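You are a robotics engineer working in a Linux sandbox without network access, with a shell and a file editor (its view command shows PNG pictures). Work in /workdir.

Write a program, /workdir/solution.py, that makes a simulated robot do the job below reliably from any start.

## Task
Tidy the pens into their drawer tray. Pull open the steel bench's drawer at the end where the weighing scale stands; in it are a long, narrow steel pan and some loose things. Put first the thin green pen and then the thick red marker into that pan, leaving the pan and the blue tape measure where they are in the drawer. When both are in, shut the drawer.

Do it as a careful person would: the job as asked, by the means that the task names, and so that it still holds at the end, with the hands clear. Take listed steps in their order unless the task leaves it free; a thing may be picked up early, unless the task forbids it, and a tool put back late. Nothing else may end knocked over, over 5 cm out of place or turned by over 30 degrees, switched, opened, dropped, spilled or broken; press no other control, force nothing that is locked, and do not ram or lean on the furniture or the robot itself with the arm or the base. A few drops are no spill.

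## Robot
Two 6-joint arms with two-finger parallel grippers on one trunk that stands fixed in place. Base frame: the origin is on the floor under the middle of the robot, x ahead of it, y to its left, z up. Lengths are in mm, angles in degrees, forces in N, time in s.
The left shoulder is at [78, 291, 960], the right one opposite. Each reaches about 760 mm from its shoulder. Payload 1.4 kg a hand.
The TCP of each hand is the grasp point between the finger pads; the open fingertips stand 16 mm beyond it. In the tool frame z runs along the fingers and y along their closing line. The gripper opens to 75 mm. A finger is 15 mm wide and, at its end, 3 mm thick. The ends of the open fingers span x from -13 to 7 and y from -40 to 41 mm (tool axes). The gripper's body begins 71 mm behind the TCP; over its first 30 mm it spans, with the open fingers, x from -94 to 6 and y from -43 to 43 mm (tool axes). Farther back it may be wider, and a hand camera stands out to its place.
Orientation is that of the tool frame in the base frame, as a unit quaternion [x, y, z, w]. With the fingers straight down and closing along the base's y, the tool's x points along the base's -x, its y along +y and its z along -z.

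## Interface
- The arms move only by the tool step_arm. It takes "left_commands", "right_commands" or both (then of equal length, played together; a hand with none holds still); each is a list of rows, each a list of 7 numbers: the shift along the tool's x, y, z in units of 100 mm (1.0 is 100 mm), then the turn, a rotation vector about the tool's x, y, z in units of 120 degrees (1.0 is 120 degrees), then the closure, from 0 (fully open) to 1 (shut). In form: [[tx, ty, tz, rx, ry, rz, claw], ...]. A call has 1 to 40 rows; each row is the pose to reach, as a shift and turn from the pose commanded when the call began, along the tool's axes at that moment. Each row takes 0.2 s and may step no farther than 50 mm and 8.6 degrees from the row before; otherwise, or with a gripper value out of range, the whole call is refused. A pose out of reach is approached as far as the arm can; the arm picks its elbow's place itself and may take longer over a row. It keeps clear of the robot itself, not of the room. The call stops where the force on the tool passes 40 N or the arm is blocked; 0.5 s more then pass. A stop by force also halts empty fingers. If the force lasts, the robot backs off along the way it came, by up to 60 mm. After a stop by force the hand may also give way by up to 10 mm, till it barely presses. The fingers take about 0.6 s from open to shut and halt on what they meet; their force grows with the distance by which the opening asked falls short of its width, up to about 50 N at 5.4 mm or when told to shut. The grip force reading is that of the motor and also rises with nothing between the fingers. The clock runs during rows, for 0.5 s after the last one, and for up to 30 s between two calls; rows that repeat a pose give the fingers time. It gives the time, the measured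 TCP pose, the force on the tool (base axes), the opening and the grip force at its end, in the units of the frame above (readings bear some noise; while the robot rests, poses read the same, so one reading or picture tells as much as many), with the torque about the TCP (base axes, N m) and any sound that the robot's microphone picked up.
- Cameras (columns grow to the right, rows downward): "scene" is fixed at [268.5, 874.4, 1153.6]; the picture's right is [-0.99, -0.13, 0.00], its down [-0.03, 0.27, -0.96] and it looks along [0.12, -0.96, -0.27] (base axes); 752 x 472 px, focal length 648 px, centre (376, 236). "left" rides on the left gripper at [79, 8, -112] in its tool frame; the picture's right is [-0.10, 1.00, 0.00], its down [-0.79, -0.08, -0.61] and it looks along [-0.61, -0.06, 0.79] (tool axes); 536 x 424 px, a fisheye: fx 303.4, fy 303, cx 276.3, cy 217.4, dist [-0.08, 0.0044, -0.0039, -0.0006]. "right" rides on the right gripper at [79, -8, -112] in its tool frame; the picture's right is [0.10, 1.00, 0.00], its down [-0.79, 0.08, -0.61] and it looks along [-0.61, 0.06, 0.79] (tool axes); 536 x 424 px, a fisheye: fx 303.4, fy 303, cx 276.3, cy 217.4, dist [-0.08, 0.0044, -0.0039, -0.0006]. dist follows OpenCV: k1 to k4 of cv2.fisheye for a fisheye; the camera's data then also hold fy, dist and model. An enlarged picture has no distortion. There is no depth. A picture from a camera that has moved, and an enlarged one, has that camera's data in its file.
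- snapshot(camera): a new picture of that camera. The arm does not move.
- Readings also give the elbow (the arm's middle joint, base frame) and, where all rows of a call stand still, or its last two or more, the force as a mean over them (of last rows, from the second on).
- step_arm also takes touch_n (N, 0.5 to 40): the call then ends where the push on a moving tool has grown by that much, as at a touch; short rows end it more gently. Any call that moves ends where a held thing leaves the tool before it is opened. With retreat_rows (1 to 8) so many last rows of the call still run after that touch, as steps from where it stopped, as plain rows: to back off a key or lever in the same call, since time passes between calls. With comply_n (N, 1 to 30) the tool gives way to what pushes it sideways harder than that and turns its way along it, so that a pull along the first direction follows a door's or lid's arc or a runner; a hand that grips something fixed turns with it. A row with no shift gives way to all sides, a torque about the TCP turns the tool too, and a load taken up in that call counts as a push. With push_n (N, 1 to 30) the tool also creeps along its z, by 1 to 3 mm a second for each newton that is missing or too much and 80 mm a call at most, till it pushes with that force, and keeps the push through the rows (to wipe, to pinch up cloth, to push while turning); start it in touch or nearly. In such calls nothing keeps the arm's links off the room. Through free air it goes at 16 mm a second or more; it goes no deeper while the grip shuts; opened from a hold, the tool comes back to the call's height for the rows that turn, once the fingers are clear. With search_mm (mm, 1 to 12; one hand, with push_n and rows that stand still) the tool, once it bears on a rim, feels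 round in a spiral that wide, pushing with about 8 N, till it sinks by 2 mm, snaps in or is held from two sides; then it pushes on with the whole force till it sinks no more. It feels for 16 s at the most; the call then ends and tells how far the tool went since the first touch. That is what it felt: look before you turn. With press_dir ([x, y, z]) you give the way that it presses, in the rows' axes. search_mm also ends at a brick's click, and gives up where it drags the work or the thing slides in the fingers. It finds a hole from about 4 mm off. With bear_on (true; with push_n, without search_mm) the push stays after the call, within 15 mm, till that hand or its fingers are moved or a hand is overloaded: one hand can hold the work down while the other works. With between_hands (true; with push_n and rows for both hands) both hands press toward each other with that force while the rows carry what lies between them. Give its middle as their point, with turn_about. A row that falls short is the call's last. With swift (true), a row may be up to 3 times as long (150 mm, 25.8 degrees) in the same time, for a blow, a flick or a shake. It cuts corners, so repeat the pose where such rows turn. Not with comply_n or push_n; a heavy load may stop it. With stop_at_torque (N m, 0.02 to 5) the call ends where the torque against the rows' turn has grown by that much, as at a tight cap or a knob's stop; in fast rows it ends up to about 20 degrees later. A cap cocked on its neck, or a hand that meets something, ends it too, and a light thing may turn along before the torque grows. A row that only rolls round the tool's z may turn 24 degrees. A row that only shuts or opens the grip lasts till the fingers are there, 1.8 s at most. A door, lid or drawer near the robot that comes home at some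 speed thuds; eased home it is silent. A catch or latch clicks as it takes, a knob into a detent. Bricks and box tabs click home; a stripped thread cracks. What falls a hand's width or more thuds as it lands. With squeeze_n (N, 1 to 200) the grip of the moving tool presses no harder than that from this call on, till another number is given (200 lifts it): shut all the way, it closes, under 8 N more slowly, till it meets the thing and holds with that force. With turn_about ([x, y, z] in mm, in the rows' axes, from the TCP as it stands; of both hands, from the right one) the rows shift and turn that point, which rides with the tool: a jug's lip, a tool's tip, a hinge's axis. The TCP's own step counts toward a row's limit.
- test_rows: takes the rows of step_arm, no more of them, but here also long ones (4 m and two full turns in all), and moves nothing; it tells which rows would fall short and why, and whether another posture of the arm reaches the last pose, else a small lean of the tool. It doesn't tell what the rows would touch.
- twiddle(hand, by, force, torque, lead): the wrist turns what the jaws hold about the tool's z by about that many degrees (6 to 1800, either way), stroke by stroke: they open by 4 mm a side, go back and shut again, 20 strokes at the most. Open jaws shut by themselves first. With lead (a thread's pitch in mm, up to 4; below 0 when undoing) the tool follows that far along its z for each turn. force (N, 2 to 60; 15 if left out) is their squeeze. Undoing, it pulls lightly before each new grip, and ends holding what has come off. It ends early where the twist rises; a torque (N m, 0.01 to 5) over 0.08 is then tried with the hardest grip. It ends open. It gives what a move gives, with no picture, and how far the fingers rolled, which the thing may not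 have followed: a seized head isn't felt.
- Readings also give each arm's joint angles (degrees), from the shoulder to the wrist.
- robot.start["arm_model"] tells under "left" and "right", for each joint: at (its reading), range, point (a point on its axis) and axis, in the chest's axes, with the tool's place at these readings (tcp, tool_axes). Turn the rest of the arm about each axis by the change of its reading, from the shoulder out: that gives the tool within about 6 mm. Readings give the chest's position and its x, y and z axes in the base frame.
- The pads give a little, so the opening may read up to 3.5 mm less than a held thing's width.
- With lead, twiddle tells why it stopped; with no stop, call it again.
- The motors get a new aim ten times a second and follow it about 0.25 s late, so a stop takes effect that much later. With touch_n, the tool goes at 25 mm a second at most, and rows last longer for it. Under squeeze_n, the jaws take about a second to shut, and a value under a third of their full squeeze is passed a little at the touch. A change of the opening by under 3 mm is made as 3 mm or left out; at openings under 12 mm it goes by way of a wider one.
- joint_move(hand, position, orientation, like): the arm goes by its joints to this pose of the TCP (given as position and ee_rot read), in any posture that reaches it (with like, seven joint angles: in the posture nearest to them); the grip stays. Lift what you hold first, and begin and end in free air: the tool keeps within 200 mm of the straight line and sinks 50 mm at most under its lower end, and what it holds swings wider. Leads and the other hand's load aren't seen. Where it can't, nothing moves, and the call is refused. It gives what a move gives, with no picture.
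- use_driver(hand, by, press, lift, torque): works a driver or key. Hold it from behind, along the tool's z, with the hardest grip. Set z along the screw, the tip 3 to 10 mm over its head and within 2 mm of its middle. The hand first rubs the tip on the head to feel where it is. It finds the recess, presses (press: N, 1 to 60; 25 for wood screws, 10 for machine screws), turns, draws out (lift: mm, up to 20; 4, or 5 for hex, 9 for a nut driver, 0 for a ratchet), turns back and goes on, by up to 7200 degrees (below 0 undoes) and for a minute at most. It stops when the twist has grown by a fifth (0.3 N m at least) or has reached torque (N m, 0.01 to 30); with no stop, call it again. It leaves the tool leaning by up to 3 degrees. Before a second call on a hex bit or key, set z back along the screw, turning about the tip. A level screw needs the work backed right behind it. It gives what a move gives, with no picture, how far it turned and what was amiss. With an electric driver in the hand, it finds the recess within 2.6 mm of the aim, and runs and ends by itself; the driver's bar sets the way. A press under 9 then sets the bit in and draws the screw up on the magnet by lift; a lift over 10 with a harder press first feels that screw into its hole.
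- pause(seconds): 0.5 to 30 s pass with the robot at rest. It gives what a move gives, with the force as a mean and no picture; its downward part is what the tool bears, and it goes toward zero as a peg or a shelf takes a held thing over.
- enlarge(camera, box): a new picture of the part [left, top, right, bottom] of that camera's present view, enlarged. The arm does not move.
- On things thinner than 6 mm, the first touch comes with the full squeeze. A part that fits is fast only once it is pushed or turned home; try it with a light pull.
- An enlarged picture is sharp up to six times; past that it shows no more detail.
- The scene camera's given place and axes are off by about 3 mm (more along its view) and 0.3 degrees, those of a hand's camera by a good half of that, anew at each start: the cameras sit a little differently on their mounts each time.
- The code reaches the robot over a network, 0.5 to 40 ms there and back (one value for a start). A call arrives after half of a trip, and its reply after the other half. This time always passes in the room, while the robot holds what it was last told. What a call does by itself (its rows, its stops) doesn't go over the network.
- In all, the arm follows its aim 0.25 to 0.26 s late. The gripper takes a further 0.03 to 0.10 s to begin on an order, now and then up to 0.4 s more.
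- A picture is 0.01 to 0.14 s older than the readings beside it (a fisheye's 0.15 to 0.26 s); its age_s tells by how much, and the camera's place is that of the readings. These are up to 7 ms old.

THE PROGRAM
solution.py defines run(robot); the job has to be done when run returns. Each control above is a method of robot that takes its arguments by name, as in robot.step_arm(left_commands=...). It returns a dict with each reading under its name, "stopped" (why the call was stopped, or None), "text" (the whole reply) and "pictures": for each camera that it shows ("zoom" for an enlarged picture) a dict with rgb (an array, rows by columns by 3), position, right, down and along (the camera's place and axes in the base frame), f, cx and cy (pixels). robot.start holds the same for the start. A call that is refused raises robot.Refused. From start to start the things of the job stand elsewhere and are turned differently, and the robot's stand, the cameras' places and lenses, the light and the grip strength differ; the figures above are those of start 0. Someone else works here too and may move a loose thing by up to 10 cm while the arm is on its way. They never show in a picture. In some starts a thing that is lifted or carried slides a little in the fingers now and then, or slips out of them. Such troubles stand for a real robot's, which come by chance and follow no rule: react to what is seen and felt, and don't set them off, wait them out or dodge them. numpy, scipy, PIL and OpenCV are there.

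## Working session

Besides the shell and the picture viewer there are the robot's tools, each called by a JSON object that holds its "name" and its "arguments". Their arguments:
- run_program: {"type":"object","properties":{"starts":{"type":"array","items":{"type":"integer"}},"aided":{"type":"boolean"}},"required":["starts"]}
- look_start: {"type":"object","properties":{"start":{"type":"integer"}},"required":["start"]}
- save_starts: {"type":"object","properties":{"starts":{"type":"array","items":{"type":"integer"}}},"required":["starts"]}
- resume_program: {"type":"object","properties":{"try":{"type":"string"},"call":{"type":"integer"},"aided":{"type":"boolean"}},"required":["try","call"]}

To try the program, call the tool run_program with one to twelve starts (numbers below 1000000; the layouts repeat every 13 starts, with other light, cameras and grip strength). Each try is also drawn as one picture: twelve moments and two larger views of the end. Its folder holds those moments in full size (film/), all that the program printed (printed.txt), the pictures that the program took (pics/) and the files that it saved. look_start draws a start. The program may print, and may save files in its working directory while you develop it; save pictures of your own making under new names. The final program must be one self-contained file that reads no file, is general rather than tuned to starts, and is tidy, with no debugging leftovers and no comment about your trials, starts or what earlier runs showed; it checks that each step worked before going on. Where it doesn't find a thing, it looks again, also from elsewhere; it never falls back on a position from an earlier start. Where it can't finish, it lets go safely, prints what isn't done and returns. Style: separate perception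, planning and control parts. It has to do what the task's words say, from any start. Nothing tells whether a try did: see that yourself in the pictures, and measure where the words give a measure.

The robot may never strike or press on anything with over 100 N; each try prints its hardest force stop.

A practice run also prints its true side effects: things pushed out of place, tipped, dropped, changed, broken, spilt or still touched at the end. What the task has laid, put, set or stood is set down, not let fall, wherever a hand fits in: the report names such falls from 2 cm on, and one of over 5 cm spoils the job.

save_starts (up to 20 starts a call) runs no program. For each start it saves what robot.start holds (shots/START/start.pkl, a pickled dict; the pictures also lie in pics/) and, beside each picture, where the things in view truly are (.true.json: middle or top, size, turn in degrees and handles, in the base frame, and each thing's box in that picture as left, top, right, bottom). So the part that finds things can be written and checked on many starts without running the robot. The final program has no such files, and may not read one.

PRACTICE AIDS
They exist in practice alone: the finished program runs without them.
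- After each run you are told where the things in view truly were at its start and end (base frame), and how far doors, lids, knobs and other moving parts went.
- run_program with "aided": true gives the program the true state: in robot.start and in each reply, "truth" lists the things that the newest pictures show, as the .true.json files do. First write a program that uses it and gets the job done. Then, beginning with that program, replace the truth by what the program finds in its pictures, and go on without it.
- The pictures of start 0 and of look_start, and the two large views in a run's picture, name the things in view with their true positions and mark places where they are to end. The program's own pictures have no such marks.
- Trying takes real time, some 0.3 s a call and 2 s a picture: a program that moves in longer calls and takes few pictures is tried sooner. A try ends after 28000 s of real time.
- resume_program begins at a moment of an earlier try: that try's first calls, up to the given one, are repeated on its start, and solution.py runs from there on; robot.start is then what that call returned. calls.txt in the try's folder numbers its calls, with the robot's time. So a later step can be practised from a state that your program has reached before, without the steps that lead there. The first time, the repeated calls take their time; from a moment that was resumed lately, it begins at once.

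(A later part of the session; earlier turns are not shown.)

```bash
cd /workdir && ls -la . src dev && cat src/a_head.py src/b_model.py
```

```text
.:
total 48
drwxr-xr-x  9 agent agent 4096 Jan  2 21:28 .
drwxr-xr-x 22 root  root  4096 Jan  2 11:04 ..
drwxr-xr-x  2 agent agent 4096 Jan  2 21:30 dev
drwxr-xr-x  2 agent agent 4096 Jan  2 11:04 pics
drwxr-xr-x 21 agent agent 4096 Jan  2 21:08 runs
drwxr-xr-x 15 agent agent 4096 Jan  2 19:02 shots
-rw-r--r--  1 agent agent 8889 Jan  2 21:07 solution.py
drwxr-xr-x  2 agent agent 4096 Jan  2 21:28 src
drwxr-xr-x  2 agent agent 4096 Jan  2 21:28 src_old
drwxr-xr-x  3 agent agent 4096 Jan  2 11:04 start0

dev:
total 5468
drwxr-xr-x 2 agent agent    4096 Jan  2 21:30 .
drwxr-xr-x 9 agent agent    4096 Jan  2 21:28 ..
-rw-r--r-- 1 agent agent    7111 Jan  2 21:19 ba.py
-rw-r--r-- 1 agent agent    1876 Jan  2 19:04 base0.py
-rw-r--r-- 1 agent agent    6891 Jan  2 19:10 base1.py
-rw-r--r-- 1 agent agent    2538 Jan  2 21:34 common.py
-rw-r--r-- 1 agent agent    1462 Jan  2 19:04 e1.py
-rw-r--r-- 1 agent agent    1998 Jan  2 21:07 e2.py
-rw-r--r-- 1 agent agent    1860 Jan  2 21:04 e3.py
-rw-r--r-- 1 agent agent    4213 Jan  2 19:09 kin.py
-rw-r--r-- 1 agent agent    4082 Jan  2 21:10 layouts.pkl
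-rw-r--r-- 1 agent agent    2379 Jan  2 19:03 lib.py
-rw-r--r-- 1 agent agent 2552655 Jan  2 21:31 m.png
-rw-r--r-- 1 agent agent 2911570 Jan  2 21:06 m2.png
-rw-r--r-- 1 agent agent     193 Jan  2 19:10 mkbase.sh
-rw-r--r-- 1 agent agent     902 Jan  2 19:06 mont.py
-rw-r--r-- 1 agent agent    1849 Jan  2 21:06 ov.py
-rw-r--r-- 1 agent agent     313 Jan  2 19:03 t1.py
-rw-r--r-- 1 agent agent     577 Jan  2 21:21 t10.py
-rw-r--r-- 1 agent agent     494 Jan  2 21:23 t11.py
-rw-r--r-- 1 agent agent     974 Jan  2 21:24 t12.py
-rw-r--r-- 1 agent agent    2178 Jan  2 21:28 t13.py
-rw-r--r-- 1 agent agent    1861 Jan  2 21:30 t14.py
-rw-r--r-- 1 agent agent     591 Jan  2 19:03 t2.py
-rw-r--r-- 1 agent agent     955 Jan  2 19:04 t3.py
-rw-r--r-- 1 agent agent    1014 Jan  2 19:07 t4.py
-rw-r--r-- 1 agent agent    1248 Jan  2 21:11 t5.py
-rw-r--r-- 1 agent agent     410 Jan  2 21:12 t6.py
-rw-r--r-- 1 agent agent     314 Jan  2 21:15 t7.py
-rw-r--r-- 1 agent agent     782 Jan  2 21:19 t8.py
-rw-r--r-- 1 agent agent     959 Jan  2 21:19 t9.py

src:
total 52
drwxr-xr-x 2 agent agent  4096 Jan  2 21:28 .
drwxr-xr-x 9 agent agent  4096 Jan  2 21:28 ..
-rw-r--r-- 1 agent agent  3929 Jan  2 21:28 a_head.py
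-rw-r--r-- 1 agent agent  6871 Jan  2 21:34 b_model.py
-rw-r--r-- 1 agent agent 15329 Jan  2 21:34 c_view.py
-rw-r--r-- 1 agent agent 13564 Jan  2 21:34 d_filter.py
"""Open the bench drawer, lay the green pen and then the red marker in its pan, shut the drawer.

Lengths are in mm and angles in degrees. The work is done in the drawer's frame: its origin is on
the room's floor under the middle of the handle, x points into the bench, y to the left and z up.
The hands' readings are some degrees off, so every picture is first matched to the drawer's edges,
which tells where the hand truly is.
"""
from dataclasses import dataclass, field, replace

import cv2
import numpy as np
from scipy import ndimage
from scipy.spatial.transform import Rotation as Rot

AHEAD, LEFT, UP = np.eye(3)
SIDES = {"left": 1, "right": -1}


# ======================================================================================
# Geometry
# ======================================================================================

def unit(v):
    v = np.asarray(v, float)
    return v / np.maximum(np.linalg.norm(v, axis=-1, keepdims=True), 1e-9)


def turn(axis, degrees):
    """Rotation matrices about one axis, for one angle or an array of angles."""
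    return Rot.from_rotvec(np.multiply.outer(np.radians(degrees), unit(axis))).as_matrix()


def spin(vector):
    """Rotation matrix of a rotation vector in degrees."""
    return Rot.from_rotvec(vector, degrees=True).as_matrix()


def rotation_vector(matrix):
    return Rot.from_matrix(matrix).as_rotvec(degrees=True)


def transposed(matrices):
    return np.swapaxes(matrices, -1, -2)


def rotated(matrices, vectors):
    return np.einsum("...ij,...j->...i", matrices, vectors)


def heading(degrees):
    """Level unit vectors at these angles from the x axis."""
    angle = np.radians(degrees)
    return np.stack([np.cos(angle), np.sin(angle), np.zeros_like(angle)], axis=-1)


def wrap(degrees):
    return (degrees + 180.0) % 360.0 - 180.0


def grid(*values):
    """All combinations of the given values, one to a row."""
    return np.stack(np.meshgrid(*values, indexing="ij"), axis=-1).reshape(-1, len(values)).astype(float)


def ramp(value, low, high):
    return np.clip((value - low) / (high - low), 0.0, 1.0)


def corner_distance(first, second):
    """Signed distance from the corner where both of two signed distances are negative."""
    return np.hypot(np.maximum(first, 0), np.maximum(second, 0)) + np.minimum(np.maximum(first, second), 0)


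def outline_distance(points, half_sizes, radius=0.0):
    """Signed level distance from a rectangle with rounded corners about the origin."""
    return corner_distance(np.abs(points[..., 0]) - half_sizes[0] + radius,
                           np.abs(points[..., 1]) - half_sizes[1] + radius) - radius


@dataclass
class Pose:
    """A place and the axes there, as the columns of a matrix; or arrays of both."""
    at: np.ndarray
    axes: np.ndarray

    def __getitem__(self, index):
        return Pose(self.at[index], self.axes[index])

    def place(self, points):
        at = self.at if self.at.ndim == 1 else self.at[:, None]
        return at + np.asarray(points, float) @ transposed(self.axes)

    def local(self, points):
        return (np.asarray(points, float) - self.at) @ self.axes

    def times(self, other):
        return Pose(self.at + rotated(self.axes, other.at), self.axes @ other.axes)

    def inverse(self):
        return Pose(-rotated(transposed(self.axes), self.at), transposed(self.axes))

    def shifted(self, shift):
        return Pose(self.at + shift, self.axes)

    def nudged(self, change):
        """This pose after a shift (three numbers) and a turn about its own place (three more)."""
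        return Pose(self.at + change[..., :3], spin(change[..., 3:6]) @ self.axes)

    def change_to(self, other):
        return np.concatenate([other.at - self.at, rotation_vector(other.axes @ transposed(self.axes))], axis=-1)


def level_pose(x, y, z, yaw):
    return Pose(np.stack(np.broadcast_arrays(x, y, z), axis=-1).astype(float), turn(UP, yaw))


# ======================================================================================
# Shapes of the furniture, the things and the hand
# ======================================================================================

HANDLE_HEIGHT, HANDLE_HALF, HANDLE_RADIUS = 790.0, 90.0, 6.0
PANEL_FRONT, PANEL_BACK, PANEL_HALF, PANEL_BOTTOM, PANEL_TOP = 43.0, 58.0, 270.0, 718.5, 858.5
WALL_FRONT, WALL_HALF, WALL_TOP, WALL_BACK, FLOOR, FILLET = 61.0, 244.0, 833.5, 540.0, 735.0, 2.0
BENCH_FRONT, BENCH_UNDERSIDE, BENCH_TOP = 25.5, 863.5, 897.0

PAN_OUTSIDE, PAN_MOUTH, PAN_BOTTOM = (133.0, 81.0), (117.7, 66.0), (106.0, 56.0)
PAN_RIM, PAN_FLOOR, PAN_CORNER = 798.0, 736.5, 20.0
TAPE_RADIUS, TAPE_HEIGHT = 42.0, 70.0

FINGERTIP, FULL_GAP = 16.0, 75.0
FINGERS_DOWN = np.diag([-1.0, 1.0, -1.0])
FINGER_OUTLINE = np.array([  # x, z and thickness round a finger plate, in tool axes
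    [7, 16, 3], [-8, 16, 3], [-28, -3, 6], [-48, -21, 13], [-62, -31, 17], [-78, -38, 21],
    [-94, -42, 24], [-94, -63, 24], [-44, -63, 24], [6, -63, 24], [6, -50, 24], [6, -27, 15],
    [7, -5, 6]], float)


@dataclass(frozen=True)
class Kind:
    """A pen as a rod along its own x; stretches of it are given from its middle."""
    name: str
    half_length: float
    radius: float
    channel: int          # of its colour in an RGB picture
    vivid: tuple          # log colour ratios between which a pixel comes to count as coloured
    coloured: tuple       # (from, to, weight) of each coloured stretch
    plain: tuple          # (from, to) of each stretch without that colour
    black: tuple          # (from, to) of each black stretch
    grip_range: tuple     # where no clip is in the fingers' way


PEN = Kind("green pen", 71.0, 4.8, 1, (0.08, 0.24), ((-61, -15, 1), (-9, 20, 1)),
           ((-76, -61), (20, 45)), ((22, 52),), (-14, 30))
MARKER = Kind("red marker", 68.0, 8.7, 0, (0.2, 0.55), ((-68.5, -61.5, 4), (21, 68, 1)),
              ((-80, -68.5), (-61.5, -40), (-5, 21), (68, 82)), (), (-32, 14))


def solid_boxes(opening):
    """The drawer's sheets and the bench top, each as its lower and its upper corner."""
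    return np.array([
        [[PANEL_FRONT, -PANEL_HALF, PANEL_BOTTOM], [PANEL_BACK, PANEL_HALF, PANEL_TOP]],
        [[PANEL_BACK, -WALL_HALF, FLOOR - 2], [WALL_FRONT, WALL_HALF, WALL_TOP]],
        [[PANEL_BACK, WALL_HALF, FLOOR - 2], [WALL_BACK, WALL_HALF + 1, WALL_TOP]],
        [[PANEL_BACK, -WALL_HALF - 1, FLOOR - 2], [WALL_BACK, -WALL_HALF, WALL_TOP]],
        [[PANEL_BACK, -WALL_HALF, FLOOR - 2], [WALL_BACK, WALL_HALF, FLOOR]],
        [[opening + BENCH_FRONT, -1500, BENCH_UNDERSIDE], [opening + 700, 600, BENCH_TOP]]])


@dataclass
class Line:
    """A straight feature: a "step" in brightness, a thin bright "ridge", or the middle of a shiny "rod"."""
    start: tuple
    end: tuple
    look: str = "step"
    bright: np.ndarray = field(default_factory=lambda: np.zeros(3))   # the brighter side of a step, if known
    of_bench: bool = False


def furniture_lines(opening, eye):
    def across(x, half, z, **details):
        return Line((x, -half, z), (x, half, z), **details)

    in_light = float(opening > 40)
    lines = [across(opening + BENCH_FRONT, 400, BENCH_TOP, bright=UP + AHEAD, of_bench=True),
             across(opening + BENCH_FRONT, 400, BENCH_UNDERSIDE, bright=UP, of_bench=True),
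             across(PANEL_FRONT, PANEL_HALF, PANEL_TOP, bright=in_light * AHEAD),
             across(PANEL_FRONT, PANEL_HALF, PANEL_BOTTOM),
             across(WALL_FRONT, WALL_HALF - 5, WALL_TOP, look="ridge"),
             across(WALL_FRONT + FILLET, WALL_HALF - 5, FLOOR, bright=AHEAD),
             across(0, HANDLE_HALF - 12, HANDLE_HEIGHT, look="rod")]
    if in_light:
        lines.append(across(PANEL_BACK, PANEL_HALF, PANEL_TOP, bright=-AHEAD))
    for side in (1, -1):
        end, wall, leg = side * PANEL_HALF, side * WALL_HALF, side * HANDLE_HALF
        inwards = -side * LEFT * (side * eye[1] < WALL_HALF)
        foot = wall + side * FILLET + 2 * FILLET * inwards[1]
        lines += [Line((PANEL_FRONT, end, PANEL_BOTTOM), (PANEL_FRONT, end, PANEL_TOP)),
                  Line((PANEL_FRONT, end, PANEL_TOP), (PANEL_BACK, end, PANEL_TOP), bright=-side * LEFT),
                  Line((WALL_FRONT + 5, wall, WALL_TOP), (WALL_FRONT + opening, wall, WALL_TOP), look="ridge"),
                  Line((WALL_FRONT + 5, foot, FLOOR), (WALL_FRONT + opening, foot, FLOOR), bright=inwards),
                  Line((10, leg, HANDLE_HEIGHT), (PANEL_FRONT - 3, leg, HANDLE_HEIGHT), look="rod")]
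    return lines


def pan_lines():
    """The straight parts of the outer and inner edge of the pan's rim, in the pan's frame."""
    long, short = np.array(PAN_MOUTH) - PAN_CORNER
    lines = []
    for (length, width), rim in ((PAN_OUTSIDE, -1), (PAN_MOUTH, 1)):
        for side in (1, -1):
            lines += [Line((-long, side * width, PAN_RIM), (long, side * width, PAN_RIM), bright=rim * side * LEFT),
                      Line((side * length, -short, PAN_RIM), (side * length, short, PAN_RIM), bright=rim * side * AHEAD)]
    return lines


def finger_points(gap, side):
    x, z, thickness = FINGER_OUTLINE.T
    inner = np.column_stack([x, np.full_like(x, side * gap / 2), z])
    return np.vstack([inner, inner + np.outer(side * thickness, LEFT)])


def hand_balls():
    """Balls that stake out the shut hand: centres in tool axes, radii, and the way each goes on opening."""
    def outline(corners, step):
        return np.vstack([np.linspace(a, b, int(np.linalg.norm(b - a) / step) + 1, endpoint=False)
                          for a, b in zip(corners, np.roll(corners, -1, axis=0))])

    parts = [(outline(finger_points(0, side)[len(FINGER_OUTLINE):], 9), 0, side) for side in (1, -1)]
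    rail = np.array([[6, 43, 0], [6, -43, 0], [-94, -43, 0], [-94, 43, 0]], float)
    parts += [(outline(rail + z * UP, 15), 0, 0) for z in (-66, -80)]
    parts += [(np.linspace([-44, 0, -100], [-44, 0, -200], 6), 36, 0),
              (np.linspace([0, 0, -125], [60, 0, -125], 4), 14, 0),
              (grid([85], [-8, 8], [-120]), 19, 0)]
    return (np.vstack([centres for centres, _, _ in parts]),
            np.concatenate([np.full(len(centres), float(radius)) for centres, radius, _ in parts]),
            np.vstack([np.tile(side * LEFT / 2, (len(centres), 1)) for centres, _, side in parts]))


@dataclass
class Contents:
    """What is known to be in the drawer. A pen's pose has its x along it, the pan's along its length."""
    pan: Pose = None
    tape: np.ndarray = None
    pens: dict = field(default_factory=dict)

    def in_pan(self, kind):
        if self.pan is None or kind not in self.pens:
            return False
        ends = self.pan.local(self.pens[kind].place(np.outer([-1, 1], kind.half_length * AHEAD)))
        return bool(np.all(outline_distance(ends, PAN_MOUTH, PAN_CORNER) < 0))
```

```bash
cd /workdir && cat src/c_view.py
```

```text
# ======================================================================================
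# Perception: pictures, and where the hand truly is
# ======================================================================================

class View:
    """A hand camera's picture. `tool` is the hand's pose in the drawer's frame when it was taken."""

    def __init__(self, picture, read_pose, gap, tool):
        self.lens = picture
        self.rgb = np.asarray(picture["rgb"])
        camera = Pose(np.array(picture["position"]), Rot.from_matrix(
            np.column_stack([picture["right"], picture["down"], picture["along"]])).as_matrix())
        self.mount = read_pose.inverse().times(camera)
        self.gap = gap
        self.tool = tool
        self.tone = cv2.GaussianBlur(60 * np.log(self.rgb.astype(np.float32) + 25), (0, 0), 0.7)
        self.free = self._free_pixels()

    @property
    def eye(self):
        return self.tool.place(self.mount.at)

    def _distort(self, angle):
        k = self.lens["dist"]
        square = angle * angle
        return angle * (1 + square * (k[0] + square * (k[1] + square * (k[2] + square * k[3]))))

    def project_from_tool(self, points):
        x, y, z = np.moveaxis(self.mount.local(points), -1, 0)
        radius = np.hypot(x, y) + 1e-9
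        scale = self._distort(np.minimum(np.arctan2(radius, z), 1.4)) / radius
        return np.stack([self.lens["cx"] + self.lens["f"] * scale * x,
                         self.lens["cy"] + self.lens["fy"] * scale * y], axis=-1)

    def project(self, points, tool=None):
        return self.project_from_tool((tool or self.tool).local(points))

    def rays_in_tool(self, pixels):
        x = (pixels[..., 0] - self.lens["cx"]) / self.lens["f"]
        y = (pixels[..., 1] - self.lens["cy"]) / self.lens["fy"]
        radius = np.hypot(x, y) + 1e-9
        angles = np.linspace(0, 1.4, 300)
        angle = np.interp(radius, self._distort(angles), angles)
        sine = np.sin(angle) / radius
        return np.stack([x * sine, y * sine, np.cos(angle)], axis=-1) @ self.mount.axes.T

    def on_level(self, pixels, height):
        """Where the pixels' rays meet a level plane."""
        rays = self.rays_in_tool(pixels) @ self.tool.axes.T
        return self.eye + rays * ((height - self.eye[2]) / np.minimum(rays[..., 2], -1e-3))[..., None]

    def _free_pixels(self):
        """Pixels inside the lens circle that the hand itself does not cover."""
        height, width = self.rgb.shape[:2]
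        free = np.zeros((height, width), np.uint8)
        cv2.circle(free, (round(self.lens["cx"]), round(self.lens["cy"])), round(0.93 * self.lens["f"]), 1, -1)
        body = grid([6, -40], np.linspace(-43, 43, 5), [-63, -110])
        for part in (finger_points(self.gap, 1), finger_points(self.gap, -1), body):
            outline = cv2.convexHull(np.round(self.project_from_tool(part)).astype(np.int32))
            cv2.fillConvexPoly(free, outline, 0)
        return cv2.erode(free, np.ones((7, 7), np.uint8), borderValue=0).astype(np.float32)

    @staticmethod
    def sample(image, pixels):
        flat = pixels.reshape(-1, pixels.shape[-2], 2).astype(np.float32)
        values = cv2.remap(image, flat, None, cv2.INTER_LINEAR, borderValue=0)
        return values.reshape(pixels.shape[:-1] + image.shape[2:])

    def shows(self, pixels):
        return self.sample(self.free, pixels[None])[0] > 0.99

    def profiles(self, middles, spans, reach):
        """The picture across each short piece of line, at seven places along it, and where it is seen."""
        along = np.linspace(-0.5, 0.5, 7)[None, :, None, None] * spans[:, None, None]
        across = np.arange(-reach, reach + 1)[None, None, :, None] * normals_of(spans)[:, None, None]
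        pixels = middles[:, None, None] + along + across
        seen = ndimage.minimum_filter1d(self.sample(self.free, pixels).min(axis=1), 3, axis=1) > 0.99
        return self.sample(self.tone, pixels), seen


def normals_of(spans):
    return unit(spans) @ [[0, 1], [-1, 0]]


def peaks_of(response, faint):
    """Local maxima of a response along its last axis, as evidence from 0 to 1."""
    response = np.maximum(response, 0)
    peaks = np.maximum(response - 0.7 * ndimage.uniform_filter1d(response, 7), 0)
    evidence = peaks ** 2 / (peaks ** 2 + faint ** 2) * (0.6 + 0.4 * peaks / (peaks + 6 * faint))
    return evidence * (response >= ndimage.maximum_filter1d(response, 3))


def step_evidence(tones, rising):
    """`rising` is 1 or -1 for each piece where it is known which side is the brighter, else 0."""
    slopes = ndimage.gaussian_filter1d(tones, 0.8, axis=2, order=1)
    mean = slopes.mean(axis=1)
    sharp = np.linalg.norm(mean, axis=-1) - 0.35 * np.linalg.norm(slopes.std(axis=1), axis=-1)
    return peaks_of(sharp, 0.25) * np.where(mean.sum(axis=-1) * rising[:, None] < 0, 0.3, 1.0)


def ridge_evidence(tones):
    bends = -ndimage.gaussian_filter1d(tones.mean(axis=(1, 3)), 1.0, axis=1, order=2)
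    light = tones.mean(axis=(1, 3))
    crest = light - np.maximum(np.roll(light, 3, axis=1), np.roll(light, -3, axis=1))
    return peaks_of(bends, 0.15) * (0.55 + 0.45 * ramp(crest, -1, 2))


def rod_evidence(tones, radii):
    """A shiny rod shows as a band full of streaks between two calm ones."""
    slopes = np.abs(ndimage.gaussian_filter1d(tones.mean(axis=3), 0.8, axis=2, order=1)).mean(axis=1)
    busy = ramp(ndimage.maximum_filter1d(slopes, 3), 0.4, 1.6)
    evidence = np.zeros_like(busy)
    for index, radius in enumerate(radii):
        calm = max(radius * 0.6, 3)
        offsets = np.abs(np.arange(-round(radius + calm + 1), round(radius + calm + 1) + 1))
        inside, outside = offsets <= radius, offsets > radius + 1
        evidence[index] = ndimage.correlate1d(busy[index], inside / inside.sum() - outside / outside.sum())
    return ramp(evidence, 0.1, 0.8)


def hidden(eye, points, boxes):
    """Which points lie behind one of the boxes as seen from the eye."""
    rays = points - eye
    rays = np.where(np.abs(rays) < 1e-6, 1e-6, rays)
    last = 1 - 4 / np.linalg.norm(rays, axis=-1)
    behind = np.zeros(last.shape, bool)
    for low, high in boxes:
        first, second = (low - eye) / rays, (high - eye) / rays
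        enter, leave = np.minimum(first, second).max(axis=-1), np.maximum(first, second).min(axis=-1)
        behind |= np.maximum(enter, 0) < np.minimum(leave, last)
    return behind


def hidden_by_pan(eye, points, pan):
    if pan is None:
        return np.zeros(points.shape[:-1], bool)
    eye, points = pan.local(eye), pan.local(points)
    below = points[..., 2] < PAN_RIM
    at_rim = points + (eye - points) * ((PAN_RIM - points[..., 2]) / (eye[2] - points[..., 2] + 1e-6))[..., None]
    inside = outline_distance(points, PAN_MOUTH, PAN_CORNER) < 0
    body = np.array([[[*-np.array(PAN_BOTTOM), FLOOR], [*PAN_BOTTOM, PAN_RIM]]])
    return below & np.where(inside, outline_distance(at_rim, PAN_MOUTH, PAN_CORNER) > 0,
                            (outline_distance(at_rim, PAN_OUTSIDE, PAN_CORNER) < 3) | hidden(eye, points, body))


def soften(evidence, seen, width):
    """Widens each edge to a hump, scored against what a chance match would give."""
    humps = np.zeros_like(evidence)
    for shift in range(-int(2.5 * width), int(2.5 * width) + 1):
        rolled = ndimage.shift(evidence, (0, shift), order=0)
        humps = np.maximum(humps, rolled * np.exp(-0.5 * (shift / width) ** 2))
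    chance = ((humps * seen).sum(axis=1) + 3) / (seen.sum(axis=1) + 15)
    return np.where(seen, humps - chance[:, None], 0.0)


class EdgeMatch:
    """Short pieces of a model's lines, scored as a linear function of the model's `size` parameters.

    `project(change, points, of_bench)` gives the pixels of the model's points after a change of these.
    """

    MARGIN = 16

    def __init__(self, view, eye, lines, ends, owners, project, size, reach):
        self.ends, self.owners, self.reach = ends, owners, reach
        looks, bright, of_bench = (np.array([getattr(line, name) for line in lines])[owners]
                                   for name in ("look", "bright", "of_bench"))
        middles, none = ends.mean(axis=1), np.zeros(size)
        origins = project(none, middles, of_bench)
        spans = project(none, ends[:, 1], of_bench) - project(none, ends[:, 0], of_bench)

        def sideways(change, shift=0.0):
            return np.sum((project(change, middles + shift, of_bench) - origins) * normals_of(spans), axis=1)

        self.slopes = np.column_stack([sideways(step) * 10 for step in np.eye(size) / 10])
        self.rods = looks == "rod"
        aside = HANDLE_RADIUS * unit(np.cross(ends[:, 1] - ends[:, 0], middles - eye))
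        self.radii = np.abs(sideways(none, aside)) * self.rods
        tones, seen = view.profiles(origins, spans, reach + self.MARGIN)
        evidence = step_evidence(tones, np.sign(sideways(none, bright / 2)))
        ridges = looks == "ridge"
        evidence[ridges] = np.maximum(ridge_evidence(tones[ridges]), 0.5 * evidence[ridges])
        evidence[self.rods] = rod_evidence(tones[self.rods], self.radii[self.rods])
        self.evidence, self.seen = (table[:, self.MARGIN:-self.MARGIN] for table in (evidence * seen, seen))
        self.weights = np.minimum(np.linalg.norm(spans, axis=1) / 16, 1.0) * np.where(self.rods, 2.5, 1.0)
        self.tables = {}

    def _lookup(self, table, changes):
        offsets = np.clip(changes @ self.slopes.T + self.reach, 0, 2 * self.reach - 1e-3)
        low = offsets.astype(int)
        rows = np.arange(len(table))
        return table[rows, low] + (table[rows, low + 1] - table[rows, low]) * (offsets - low)

    def scores(self, changes, width):
        if width not in self.tables:
            self.tables[width] = soften(self.evidence, self.seen, width)
        return self._lookup(self.tables[width], changes) @ self.weights

    def hits(self, change):
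        """How well each piece lies on an edge, from 0 to 1, and whether it is in the picture."""
        near = ndimage.maximum_filter1d(self.evidence, 3, axis=1)
        return self._lookup(near, change[None])[0], self._lookup(self.seen.astype(float), change[None])[0] > 0.5

    def share(self, change, chosen=True):
        """The share of the chosen pieces in the picture that lie on an edge."""
        hits, seen = self.hits(change)
        weights = self.weights * seen * chosen
        return weights @ hits / max(weights.sum(), 4.0)

    def information(self, change):
        """What the pieces that lie on an edge tell about the parameters; those of a line err together."""
        weights = self.weights * self.hits(change)[0] / (1 + self.radii ** 2 / 4)
        per_line = np.bincount(self.owners, weights)[self.owners]
        return (self.slopes.T * weights / (1 + per_line)) @ self.slopes


def climb(score, starts, spreads, rng, samples=60, rounds=3):
    """Improves every start by random search; `spreads` pairs step sizes with edge widths."""
    best = starts
    for steps, width in spreads:
        for _ in range(rounds):
            trials = best[:, None] + rng.normal(size=(len(best), samples, len(steps))) @ steps.T
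            trials[:, 0] = best
            values = score(trials.reshape(-1, best.shape[1]), width).reshape(len(best), samples)
            elite = np.take_along_axis(trials, np.argsort(-values, axis=1)[:, :samples // 10, None], axis=1)
            best = elite.mean(axis=1)
    return best, score(best, spreads[-1][1])


def pieces(lines, eye, angle=0.06):
    """Cuts lines into pieces that look about equally long; also gives each piece's line."""
    ends, owners = [], []
    for index, line in enumerate(lines):
        start, end = np.array([line.start, line.end], float)
        fine = np.linspace(start, end, 60)
        arc = np.r_[0, np.cumsum(np.linalg.norm(np.diff(unit(fine - eye), axis=0), axis=1))]
        if arc[-1] > 0.015:
            cuts = np.interp(np.linspace(0, arc[-1], int(arc[-1] / angle) + 2), arc, np.linspace(0, 1, 60))
            points = start + np.outer(cuts, end - start)
            ends += list(zip(points, points[1:]))
            owners += [index] * (len(points) - 1)
    return np.array(ends), np.array(owners)


def furniture_match(view, tool, opening, reach, pan):
    """The furniture's edges for this hand pose; parameters are its shift, its turn and the opening."""
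    eye = tool.place(view.mount.at)
    lines = furniture_lines(opening, eye)
    ends, owners = pieces(lines, eye)
    middles = ends.mean(axis=1)
    keep = ~hidden(eye, middles, solid_boxes(opening)) & ~hidden_by_pan(eye, middles, pan)
    keep &= np.abs(view.project(middles, tool) - np.array(view.free.shape[::-1]) / 2).max(axis=1) < 300

    def project(change, points, of_bench):
        return view.project(points + change[6] * np.outer(of_bench, AHEAD), tool.nudged(change))

    return EdgeMatch(view, eye, lines, ends[keep], owners[keep], project, 7, reach)


@dataclass
class Registration:
    tool: Pose
    opening: float
    information: np.ndarray
    score: float
    share: float
    handle_share: float


def register(view, tool, opening, covariance, pan=None, samples=12000, finalists=5):
    """Finds the hand's true pose and the drawer's opening, near the given ones, from the furniture's edges."""
    rng = np.random.default_rng(0)
    precision = np.linalg.inv(covariance)

    def searcher(change, reach):
        match = furniture_match(view, tool.nudged(change), opening + change[6], reach, pan)
        stiffness = match.slopes.T @ match.slopes / len(match.slopes)

        def score(steps, width):
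            total = steps + change
            return match.scores(steps, width) - 8 * np.log1p(np.sum(total @ precision * total, axis=1) / 16)

        def spread(pixels):
            return np.linalg.cholesky(np.linalg.inv(4 * precision + 7 * stiffness / pixels ** 2))

        return match, score, spread

    _, score, spread = searcher(np.zeros(7), 70)
    starts = 1.2 * rng.normal(size=(samples, 7)) @ np.linalg.cholesky(covariance).T
    starts = starts[np.argsort(-score(starts, 4.0))[:samples // 120]]
    starts, values = climb(score, starts, [(spread(6), 4.0), (spread(4), 2.5), (spread(2), 1.5)], rng)
    results = []
    for change in distinct(starts, values, spread(4), finalists):
        for widths in ((2.5, 1.5), (1.5, 1.0)):
            match, score, spread = searcher(change, 20)
            steps, values = climb(score, np.zeros((4, 7)), [(spread(1.2 * w), w) for w in widths], rng, 100, 4)
            step = steps[np.argmax(values)]
            change = np.r_[tool.change_to(tool.nudged(change).nudged(step)), change[6] + step[6]]
        results.append(Registration(tool.nudged(change), opening + change[6], match.information(step),
                                    values.max(), match.share(step), match.share(step, match.rods)))
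    return max(results, key=lambda result: result.score)


def distinct(candidates, values, scale, count):
    """The best candidates that differ from each other by more than the given scale."""
    chosen = []
    whitened = candidates @ np.linalg.inv(scale).T
    for index in np.argsort(-values):
        if len(chosen) < count and all(np.linalg.norm(whitened[index] - whitened[i]) > 2.5 for i in chosen):
            chosen.append(index)
    return candidates[chosen]
```

```bash
cd /workdir && cat src/d_filter.py
```

```text
class Locator:
    """A Kalman filter over the bench's place and yaw, the drawer's opening and each hand's error.

    A hand's error (a shift and a turn, in base axes) has a lasting part and one that changes as it moves.
    """

    LASTING = np.array([4.5, 4.5, 4.5, 2.3, 2.3, 2.5])
    PASSING = np.array([3.0, 3.0, 3.0, 0.9, 1.0, 1.3])
    FIRST = {"left": 4, "right": 16}

    def __init__(self):
        self.state = np.zeros(28)
        self.covariance = np.diag(np.r_[20, 20, 1.0, 0.5, np.tile(np.r_[self.LASTING, self.PASSING], 2)] ** 2)

    @property
    def opening(self):
        return self.state[3]

    def _parts(self, side, state):
        x, y, yaw, opening = state[:4]
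        first = self.FIRST[side]
        return (level_pose(x, y, 0, yaw).shifted(-opening * heading(yaw)),
                state[first:first + 6] + state[first + 6:first + 12])

    def tool(self, side, reading, state=None):
        """The hand's true pose in the drawer's frame when it reads so."""
        drawer, error = self._parts(side, self.state if state is None else state)
        return drawer.inverse().times(reading.nudged(error))

    def reading(self, side, tool):
        """What the hand reads when it is truly at this pose in the drawer's frame."""
        drawer, error = self._parts(side, self.state)
        return drawer.times(tool).nudged(-error)

    def _jacobian(self, side, reading):
        tool = self.tool(side, reading)
        return np.column_stack([np.r_[tool.change_to(self.tool(side, reading, self.state + step)), step[3]] * 100
                                for step in np.eye(len(self.state)) / 100])

    def spread(self, side, reading):
        """Covariance of the hand's pose and the opening."""
        jacobian = self._jacobian(side, reading)
        return jacobian @ self.covariance @ jacobian.T

    def observe(self, side, reading, found):
        jacobian, before = self._jacobian(side, reading), self.spread(side, reading)
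        after = np.linalg.inv(np.linalg.inv(before) + found.information)
        gain = self.covariance @ jacobian.T @ np.linalg.inv(before)
        self.state += gain @ np.r_[self.tool(side, reading).change_to(found.tool), found.opening - self.opening]
        self.covariance -= gain @ (before - after) @ gain.T

    def hand_moved(self, side, change):
        keep = np.exp(-np.linalg.norm(change[:3]) / 200 - np.linalg.norm(change[3:]) / 50)
        part = slice(self.FIRST[side] + 6, self.FIRST[side] + 12)
        self.state[part] *= keep
        self.covariance[part] *= keep
        self.covariance[:, part] *= keep
        self.covariance[part, part] += (1 - keep ** 2) * np.diag(self.PASSING ** 2)
        self.covariance[3, 3] += 2.0 if self.opening > 20 else 0.0

    def drawer_moved(self, outwards, doubt):
        self.state[3] += outwards
        self.covariance[3, 3] += doubt ** 2


# ======================================================================================
# Perception: finding the handle and the things in the drawer
# ======================================================================================

def find_handle(view, reading, locator, side):
    """Searches for the shut drawer's front at all distances, then along the bench; gives its x and y or None."""
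    covariance = locator.spread(side, reading)

    def tool_for(place):
        return locator.tool(side, reading, np.r_[place, locator.state[2:]])

    def attempt(tool):
        return register(view, tool, 0.0, covariance, finalists=3)

    def fit_at(tool):
        return furniture_match(view, tool, 0.0, 20, None).scores(grid([0], [-4, 0, 4], *[[0]] * 5), 2.5).max()

    rough = max((attempt(tool_for([x, reading.at[1] + 50])) for x in np.arange(540, 790, 40)), key=lambda fit: fit.score)
    along = sorted((rough.tool.shifted(y * LEFT) for y in np.arange(-252, 253, 12)), key=fit_at)
    best = max((attempt(tool_for((reading.at - tool.at)[:2])) for tool in along[-2:]), key=lambda fit: fit.score)
    return (reading.at - best.tool.at)[:2] if best.score > 15 and best.handle_share > 0.4 else None


def pan_match(view, place, opening, reach):
    """The rim's edges for a pan at x, y and yaw; the parameters are changes of these."""
    pan = level_pose(place[0], place[1], 0, place[2])
    eye, lines = pan.local(view.eye), pan_lines()
    ends, owners = pieces(lines, eye)
    keep = ~hidden(view.eye, pan.place(ends.mean(axis=1)), solid_boxes(opening))

    def project(change, points, _):
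        x, y, yaw = place + change
        return view.project(level_pose(x, y, 0, yaw).place(points))

    return EdgeMatch(view, eye, lines, ends[keep], owners[keep], project, 3, reach) if keep.sum() > 3 else None


def pan_candidates(view, opening, count=6):
    """Likely places (x, y, yaw) of the pan, from a plan of the picture at the height of its rim."""
    step, middle = 2.0, np.array([WALL_FRONT + 200, 0, 0])
    ticks = np.arange(-330, 331, step)
    plan = grid(ticks, ticks, [PAN_RIM]).reshape(len(ticks), len(ticks), 3)
    points = plan + middle
    pixels = view.project(points)
    tone = view.sample(view.tone.mean(axis=2), pixels)
    valid = view.sample(view.free, pixels) * ~hidden(view.eye, points, solid_boxes(opening))
    valid = cv2.erode(valid * (points[..., 0] > WALL_FRONT), np.ones((3, 3)))
    long, short = np.round((np.array(PAN_MOUTH) - PAN_CORNER) * 2 / step).astype(int)
    found = []
    for yaw in np.arange(0, 180, 3.0):
        turned = plan @ turn(UP, yaw).T
        cells = ((turned[..., 1::-1] - ticks[0]) / step).astype(np.float32)
        image, seen = (cv2.remap(layer, cells, None, cv2.INTER_LINEAR) for layer in (tone, valid))
        total = 0
        for axis, length in ((0, short), (1, long)):
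            slope = np.abs(ndimage.uniform_filter1d(np.gradient(image, axis=axis), 7, axis=1 - axis))
            peaks = np.maximum(slope - ndimage.uniform_filter1d(slope, 7, axis=axis), 0) * seen
            lines = length * ndimage.uniform_filter1d(peaks / (peaks + 0.5), length, axis=1 - axis)
            lines = ndimage.maximum_filter1d(lines, 3, axis=axis)
            total += sum(np.sqrt(np.maximum(np.roll(lines, outer, axis) * np.roll(lines, inner, axis), 0))
                         + 0.25 * (np.roll(lines, outer, axis) + np.roll(lines, inner, axis))
                         for outer, inner in np.round(np.outer([1, -1], [PAN_OUTSIDE[axis], PAN_MOUTH[axis]])
                                                      / step).astype(int))
        centres = turned + middle
        extent = np.abs(turn(UP, yaw)[:2, :2]) @ PAN_MOUTH
        total *= (centres[..., 0] > WALL_FRONT + extent[0] - 8) & (centres[..., 0] < WALL_BACK - extent[0])
        total *= np.abs(centres[..., 1]) < WALL_HALF - extent[1] + 8
        best = np.unravel_index(np.argmax(total), total.shape)
        found.append([*centres[best][:2], yaw, total[best]])
    found = np.array(found)
    return distinct(found[:, :3], found[:, 3], np.diag([3.0, 3.0, 3.0]), count)


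def fit_pan(view, place, opening):
    """Fits the rim near a place; gives the place, its score, and how well the worse direction is borne out."""
    rng = np.random.default_rng(0)
    for reach, widths in ((30, (4.0, 2.5, 1.5)), (14, (1.5, 1.0))):
        match = pan_match(view, place, opening, reach)
        if match is None:
            return place, 0.0, 0.0
        starts = rng.normal(size=(8, 3)) * [1, 1, 0.4] * widths[0]
        steps, values = climb(match.scores, starts, [(np.diag([1, 1, 0.5]) * 0.6 * w, w) for w in widths], rng)
        step = steps[np.argmax(values)]
        place = place + step
    return place, values.max(), min(match.share(step, match.owners % 2 == way) for way in (0, 1))


def find_pan(view, opening, known):
    """The pan's pose if the view shows it well; a known pose is tried first."""
    def best(places):
        return max((fit_pan(view, place, opening) for place in places), key=lambda fit: fit[1])

    if known is not None:
        start = np.r_[known.at[:2], rotation_vector(known.axes)[2]]
        place, score, share = best([start])
        if score > 12 and share > 0.5:
            return level_pose(place[0], place[1], 0, place[2])
    place, score, share = best(pan_candidates(view, opening))
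    return level_pose(place[0], place[1], 0, place[2]) if score > 15 and share > 0.5 else None


class Colours:
    """A view's colours, judged against the grey of the steel, and the pixels that show the drawer's floor."""

    def __init__(self, view, opening, pan):
        self.view = view
        height, width = view.free.shape
        pixels = grid(np.arange(0.5, height, 2), np.arange(0.5, width, 2))[:, ::-1].reshape(height // 2, -1, 2)
        points = view.on_level(pixels, FLOOR + 7)
        floor = (points[..., 0] > WALL_FRONT - 8) & (points[..., 0] < WALL_BACK) & (np.abs(points[..., 1]) < WALL_HALF + 8)
        floor &= ~hidden(view.eye, points + 7 * unit(view.eye - points), solid_boxes(opening))
        self.drawer = view.free * cv2.resize(floor.astype(np.float32), (width, height))
        floor &= ~hidden_by_pan(view.eye, points, pan)
        self.floor = view.free * cv2.resize(floor.astype(np.float32), (width, height))
        logs = np.log(cv2.GaussianBlur(view.rgb.astype(np.float32), (0, 0), 0.7) + 14)
        steel = logs[self.drawer > 0.5] if self.drawer.sum() > 500 else logs.reshape(-1, 3)
        self.logs = logs - np.median(steel - steel.mean(axis=1, keepdims=True), axis=0)
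        light = logs.mean(axis=2)
        around = np.log(cv2.medianBlur(view.rgb.mean(axis=2).astype(np.uint8), 61).astype(np.float32) + 14)
        self.black = ramp(around - light, 0.15, 0.5)

    def vivid(self, channel, thresholds):
        others = np.delete(self.logs, channel, axis=2).max(axis=2)
        return ramp(self.logs[..., channel] - others, *thresholds)


def blobs(image, smallest):
    """Middle pixels of the bright patches in an image, the largest first."""
    _, _, stats, middles = cv2.connectedComponentsWithStats((image > 0.5).astype(np.uint8))
    areas = stats[1:, cv2.CC_STAT_AREA]
    return middles[1:][[index for index in np.argsort(-areas) if areas[index] >= smallest]]


def find_tape(colours):
    """The place of the tape measure, known by its blue face, or None."""
    patches = blobs(colours.vivid(2, (0.15, 0.4)) * colours.floor, 60)
    return colours.view.on_level(patches[0], FLOOR + TAPE_HEIGHT / 2) if len(patches) else None


class PenPattern:
    """Scores poses of a pen by where the picture has, and has not, its colour."""

    def __init__(self, kind, colours, mask):
        self.view = colours.view
        vivid = colours.vivid(kind.channel, kind.vivid)
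        self.layers = np.dstack([vivid * mask, colours.black * mask, mask]).astype(np.float32)
        inside = np.array([-0.6, 0, 0.6]) * kind.radius
        beside = np.array([-1, 1]) * (kind.radius + 2.5)
        groups = [(low, high, inside, (2 * weight, 0, -0.8 * weight)) for low, high, weight in kind.coloured]
        groups += [(low, high, beside, (-weight, 0, 0)) for low, high, weight in kind.coloured]
        groups += [(low, high, inside, (-1.2, 0, 0)) for low, high in kind.plain]
        groups += [(low, high, inside, (0, 0.6, -0.1)) for low, high in kind.black]
        cells, gains = [], []
        for low, high, across, gain in groups:
            cuts = np.linspace(low, high, round((high - low) / 2.5) + 1)
            cells.append(grid((cuts[1:] + cuts[:-1]) / 2, across))
            gains.append(np.tile(gain, (len(cells[-1]), 1)))
        self.cells, self.gains = np.vstack(cells), np.vstack(gains)
        self.gains = self.gains / np.maximum(self.gains.sum(axis=1), 0).sum()

    def _values(self, poses):
        axes = poses.axes[:, :, 0]
        across = unit(np.cross(axes, poses.at - self.view.eye))
        points = poses.at[:, None] + self.cells @ np.stack([axes, across], axis=1)
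        return self.view.sample(self.layers, self.view.project(points))

    def scores(self, poses):
        """1 for a perfect match of the whole pen."""
        return np.sum(self._values(poses) * self.gains, axis=(1, 2))

    def seen(self, pose):
        """The share of the pen's coloured parts that this view would show, and the least for any part of it."""
        weights = np.maximum(self.gains[:, 0], 0)
        return weights @ self._values(pose[None])[0, :, 2] / weights.sum()


def find_pen(kind, colours, known):
    """The pose of a pen that lies flat and its score; the score is 0 where nothing looks like it."""
    pattern = PenPattern(kind, colours, colours.floor)
    height = FLOOR + kind.radius + 0.5
    starts = [] if known is None else [np.r_[known.at[:2], rotation_vector(known.axes)[2]][None]]
    spots = np.concatenate([np.arange(low + 3, high, 10) for low, high, _ in kind.coloured])
    yaws, along = grid(np.arange(0, 360, 6), spots).T
    for pixel in blobs(pattern.layers[..., 0], 12)[:5]:
        centres = colours.view.on_level(pixel, height) - along[:, None] * heading(yaws)
        starts.append(np.column_stack([centres[:, :2], yaws]))
    if not starts:
        return None, 0.0

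    def score(places, _=None):
        return pattern.scores(level_pose(places[:, 0], places[:, 1], height, places[:, 2]))

    starts = np.vstack(starts)
    starts = distinct(starts, score(starts), np.diag([4.0, 4.0, 8.0]), 6)
    places, values = climb(score, starts, [(np.eye(3) * size, None) for size in (3.0, 1.2, 0.5)],
                           np.random.default_rng(0))
    x, y, yaw = places[np.argmax(values)]
    return level_pose(x, y, height, yaw), values.max()
```

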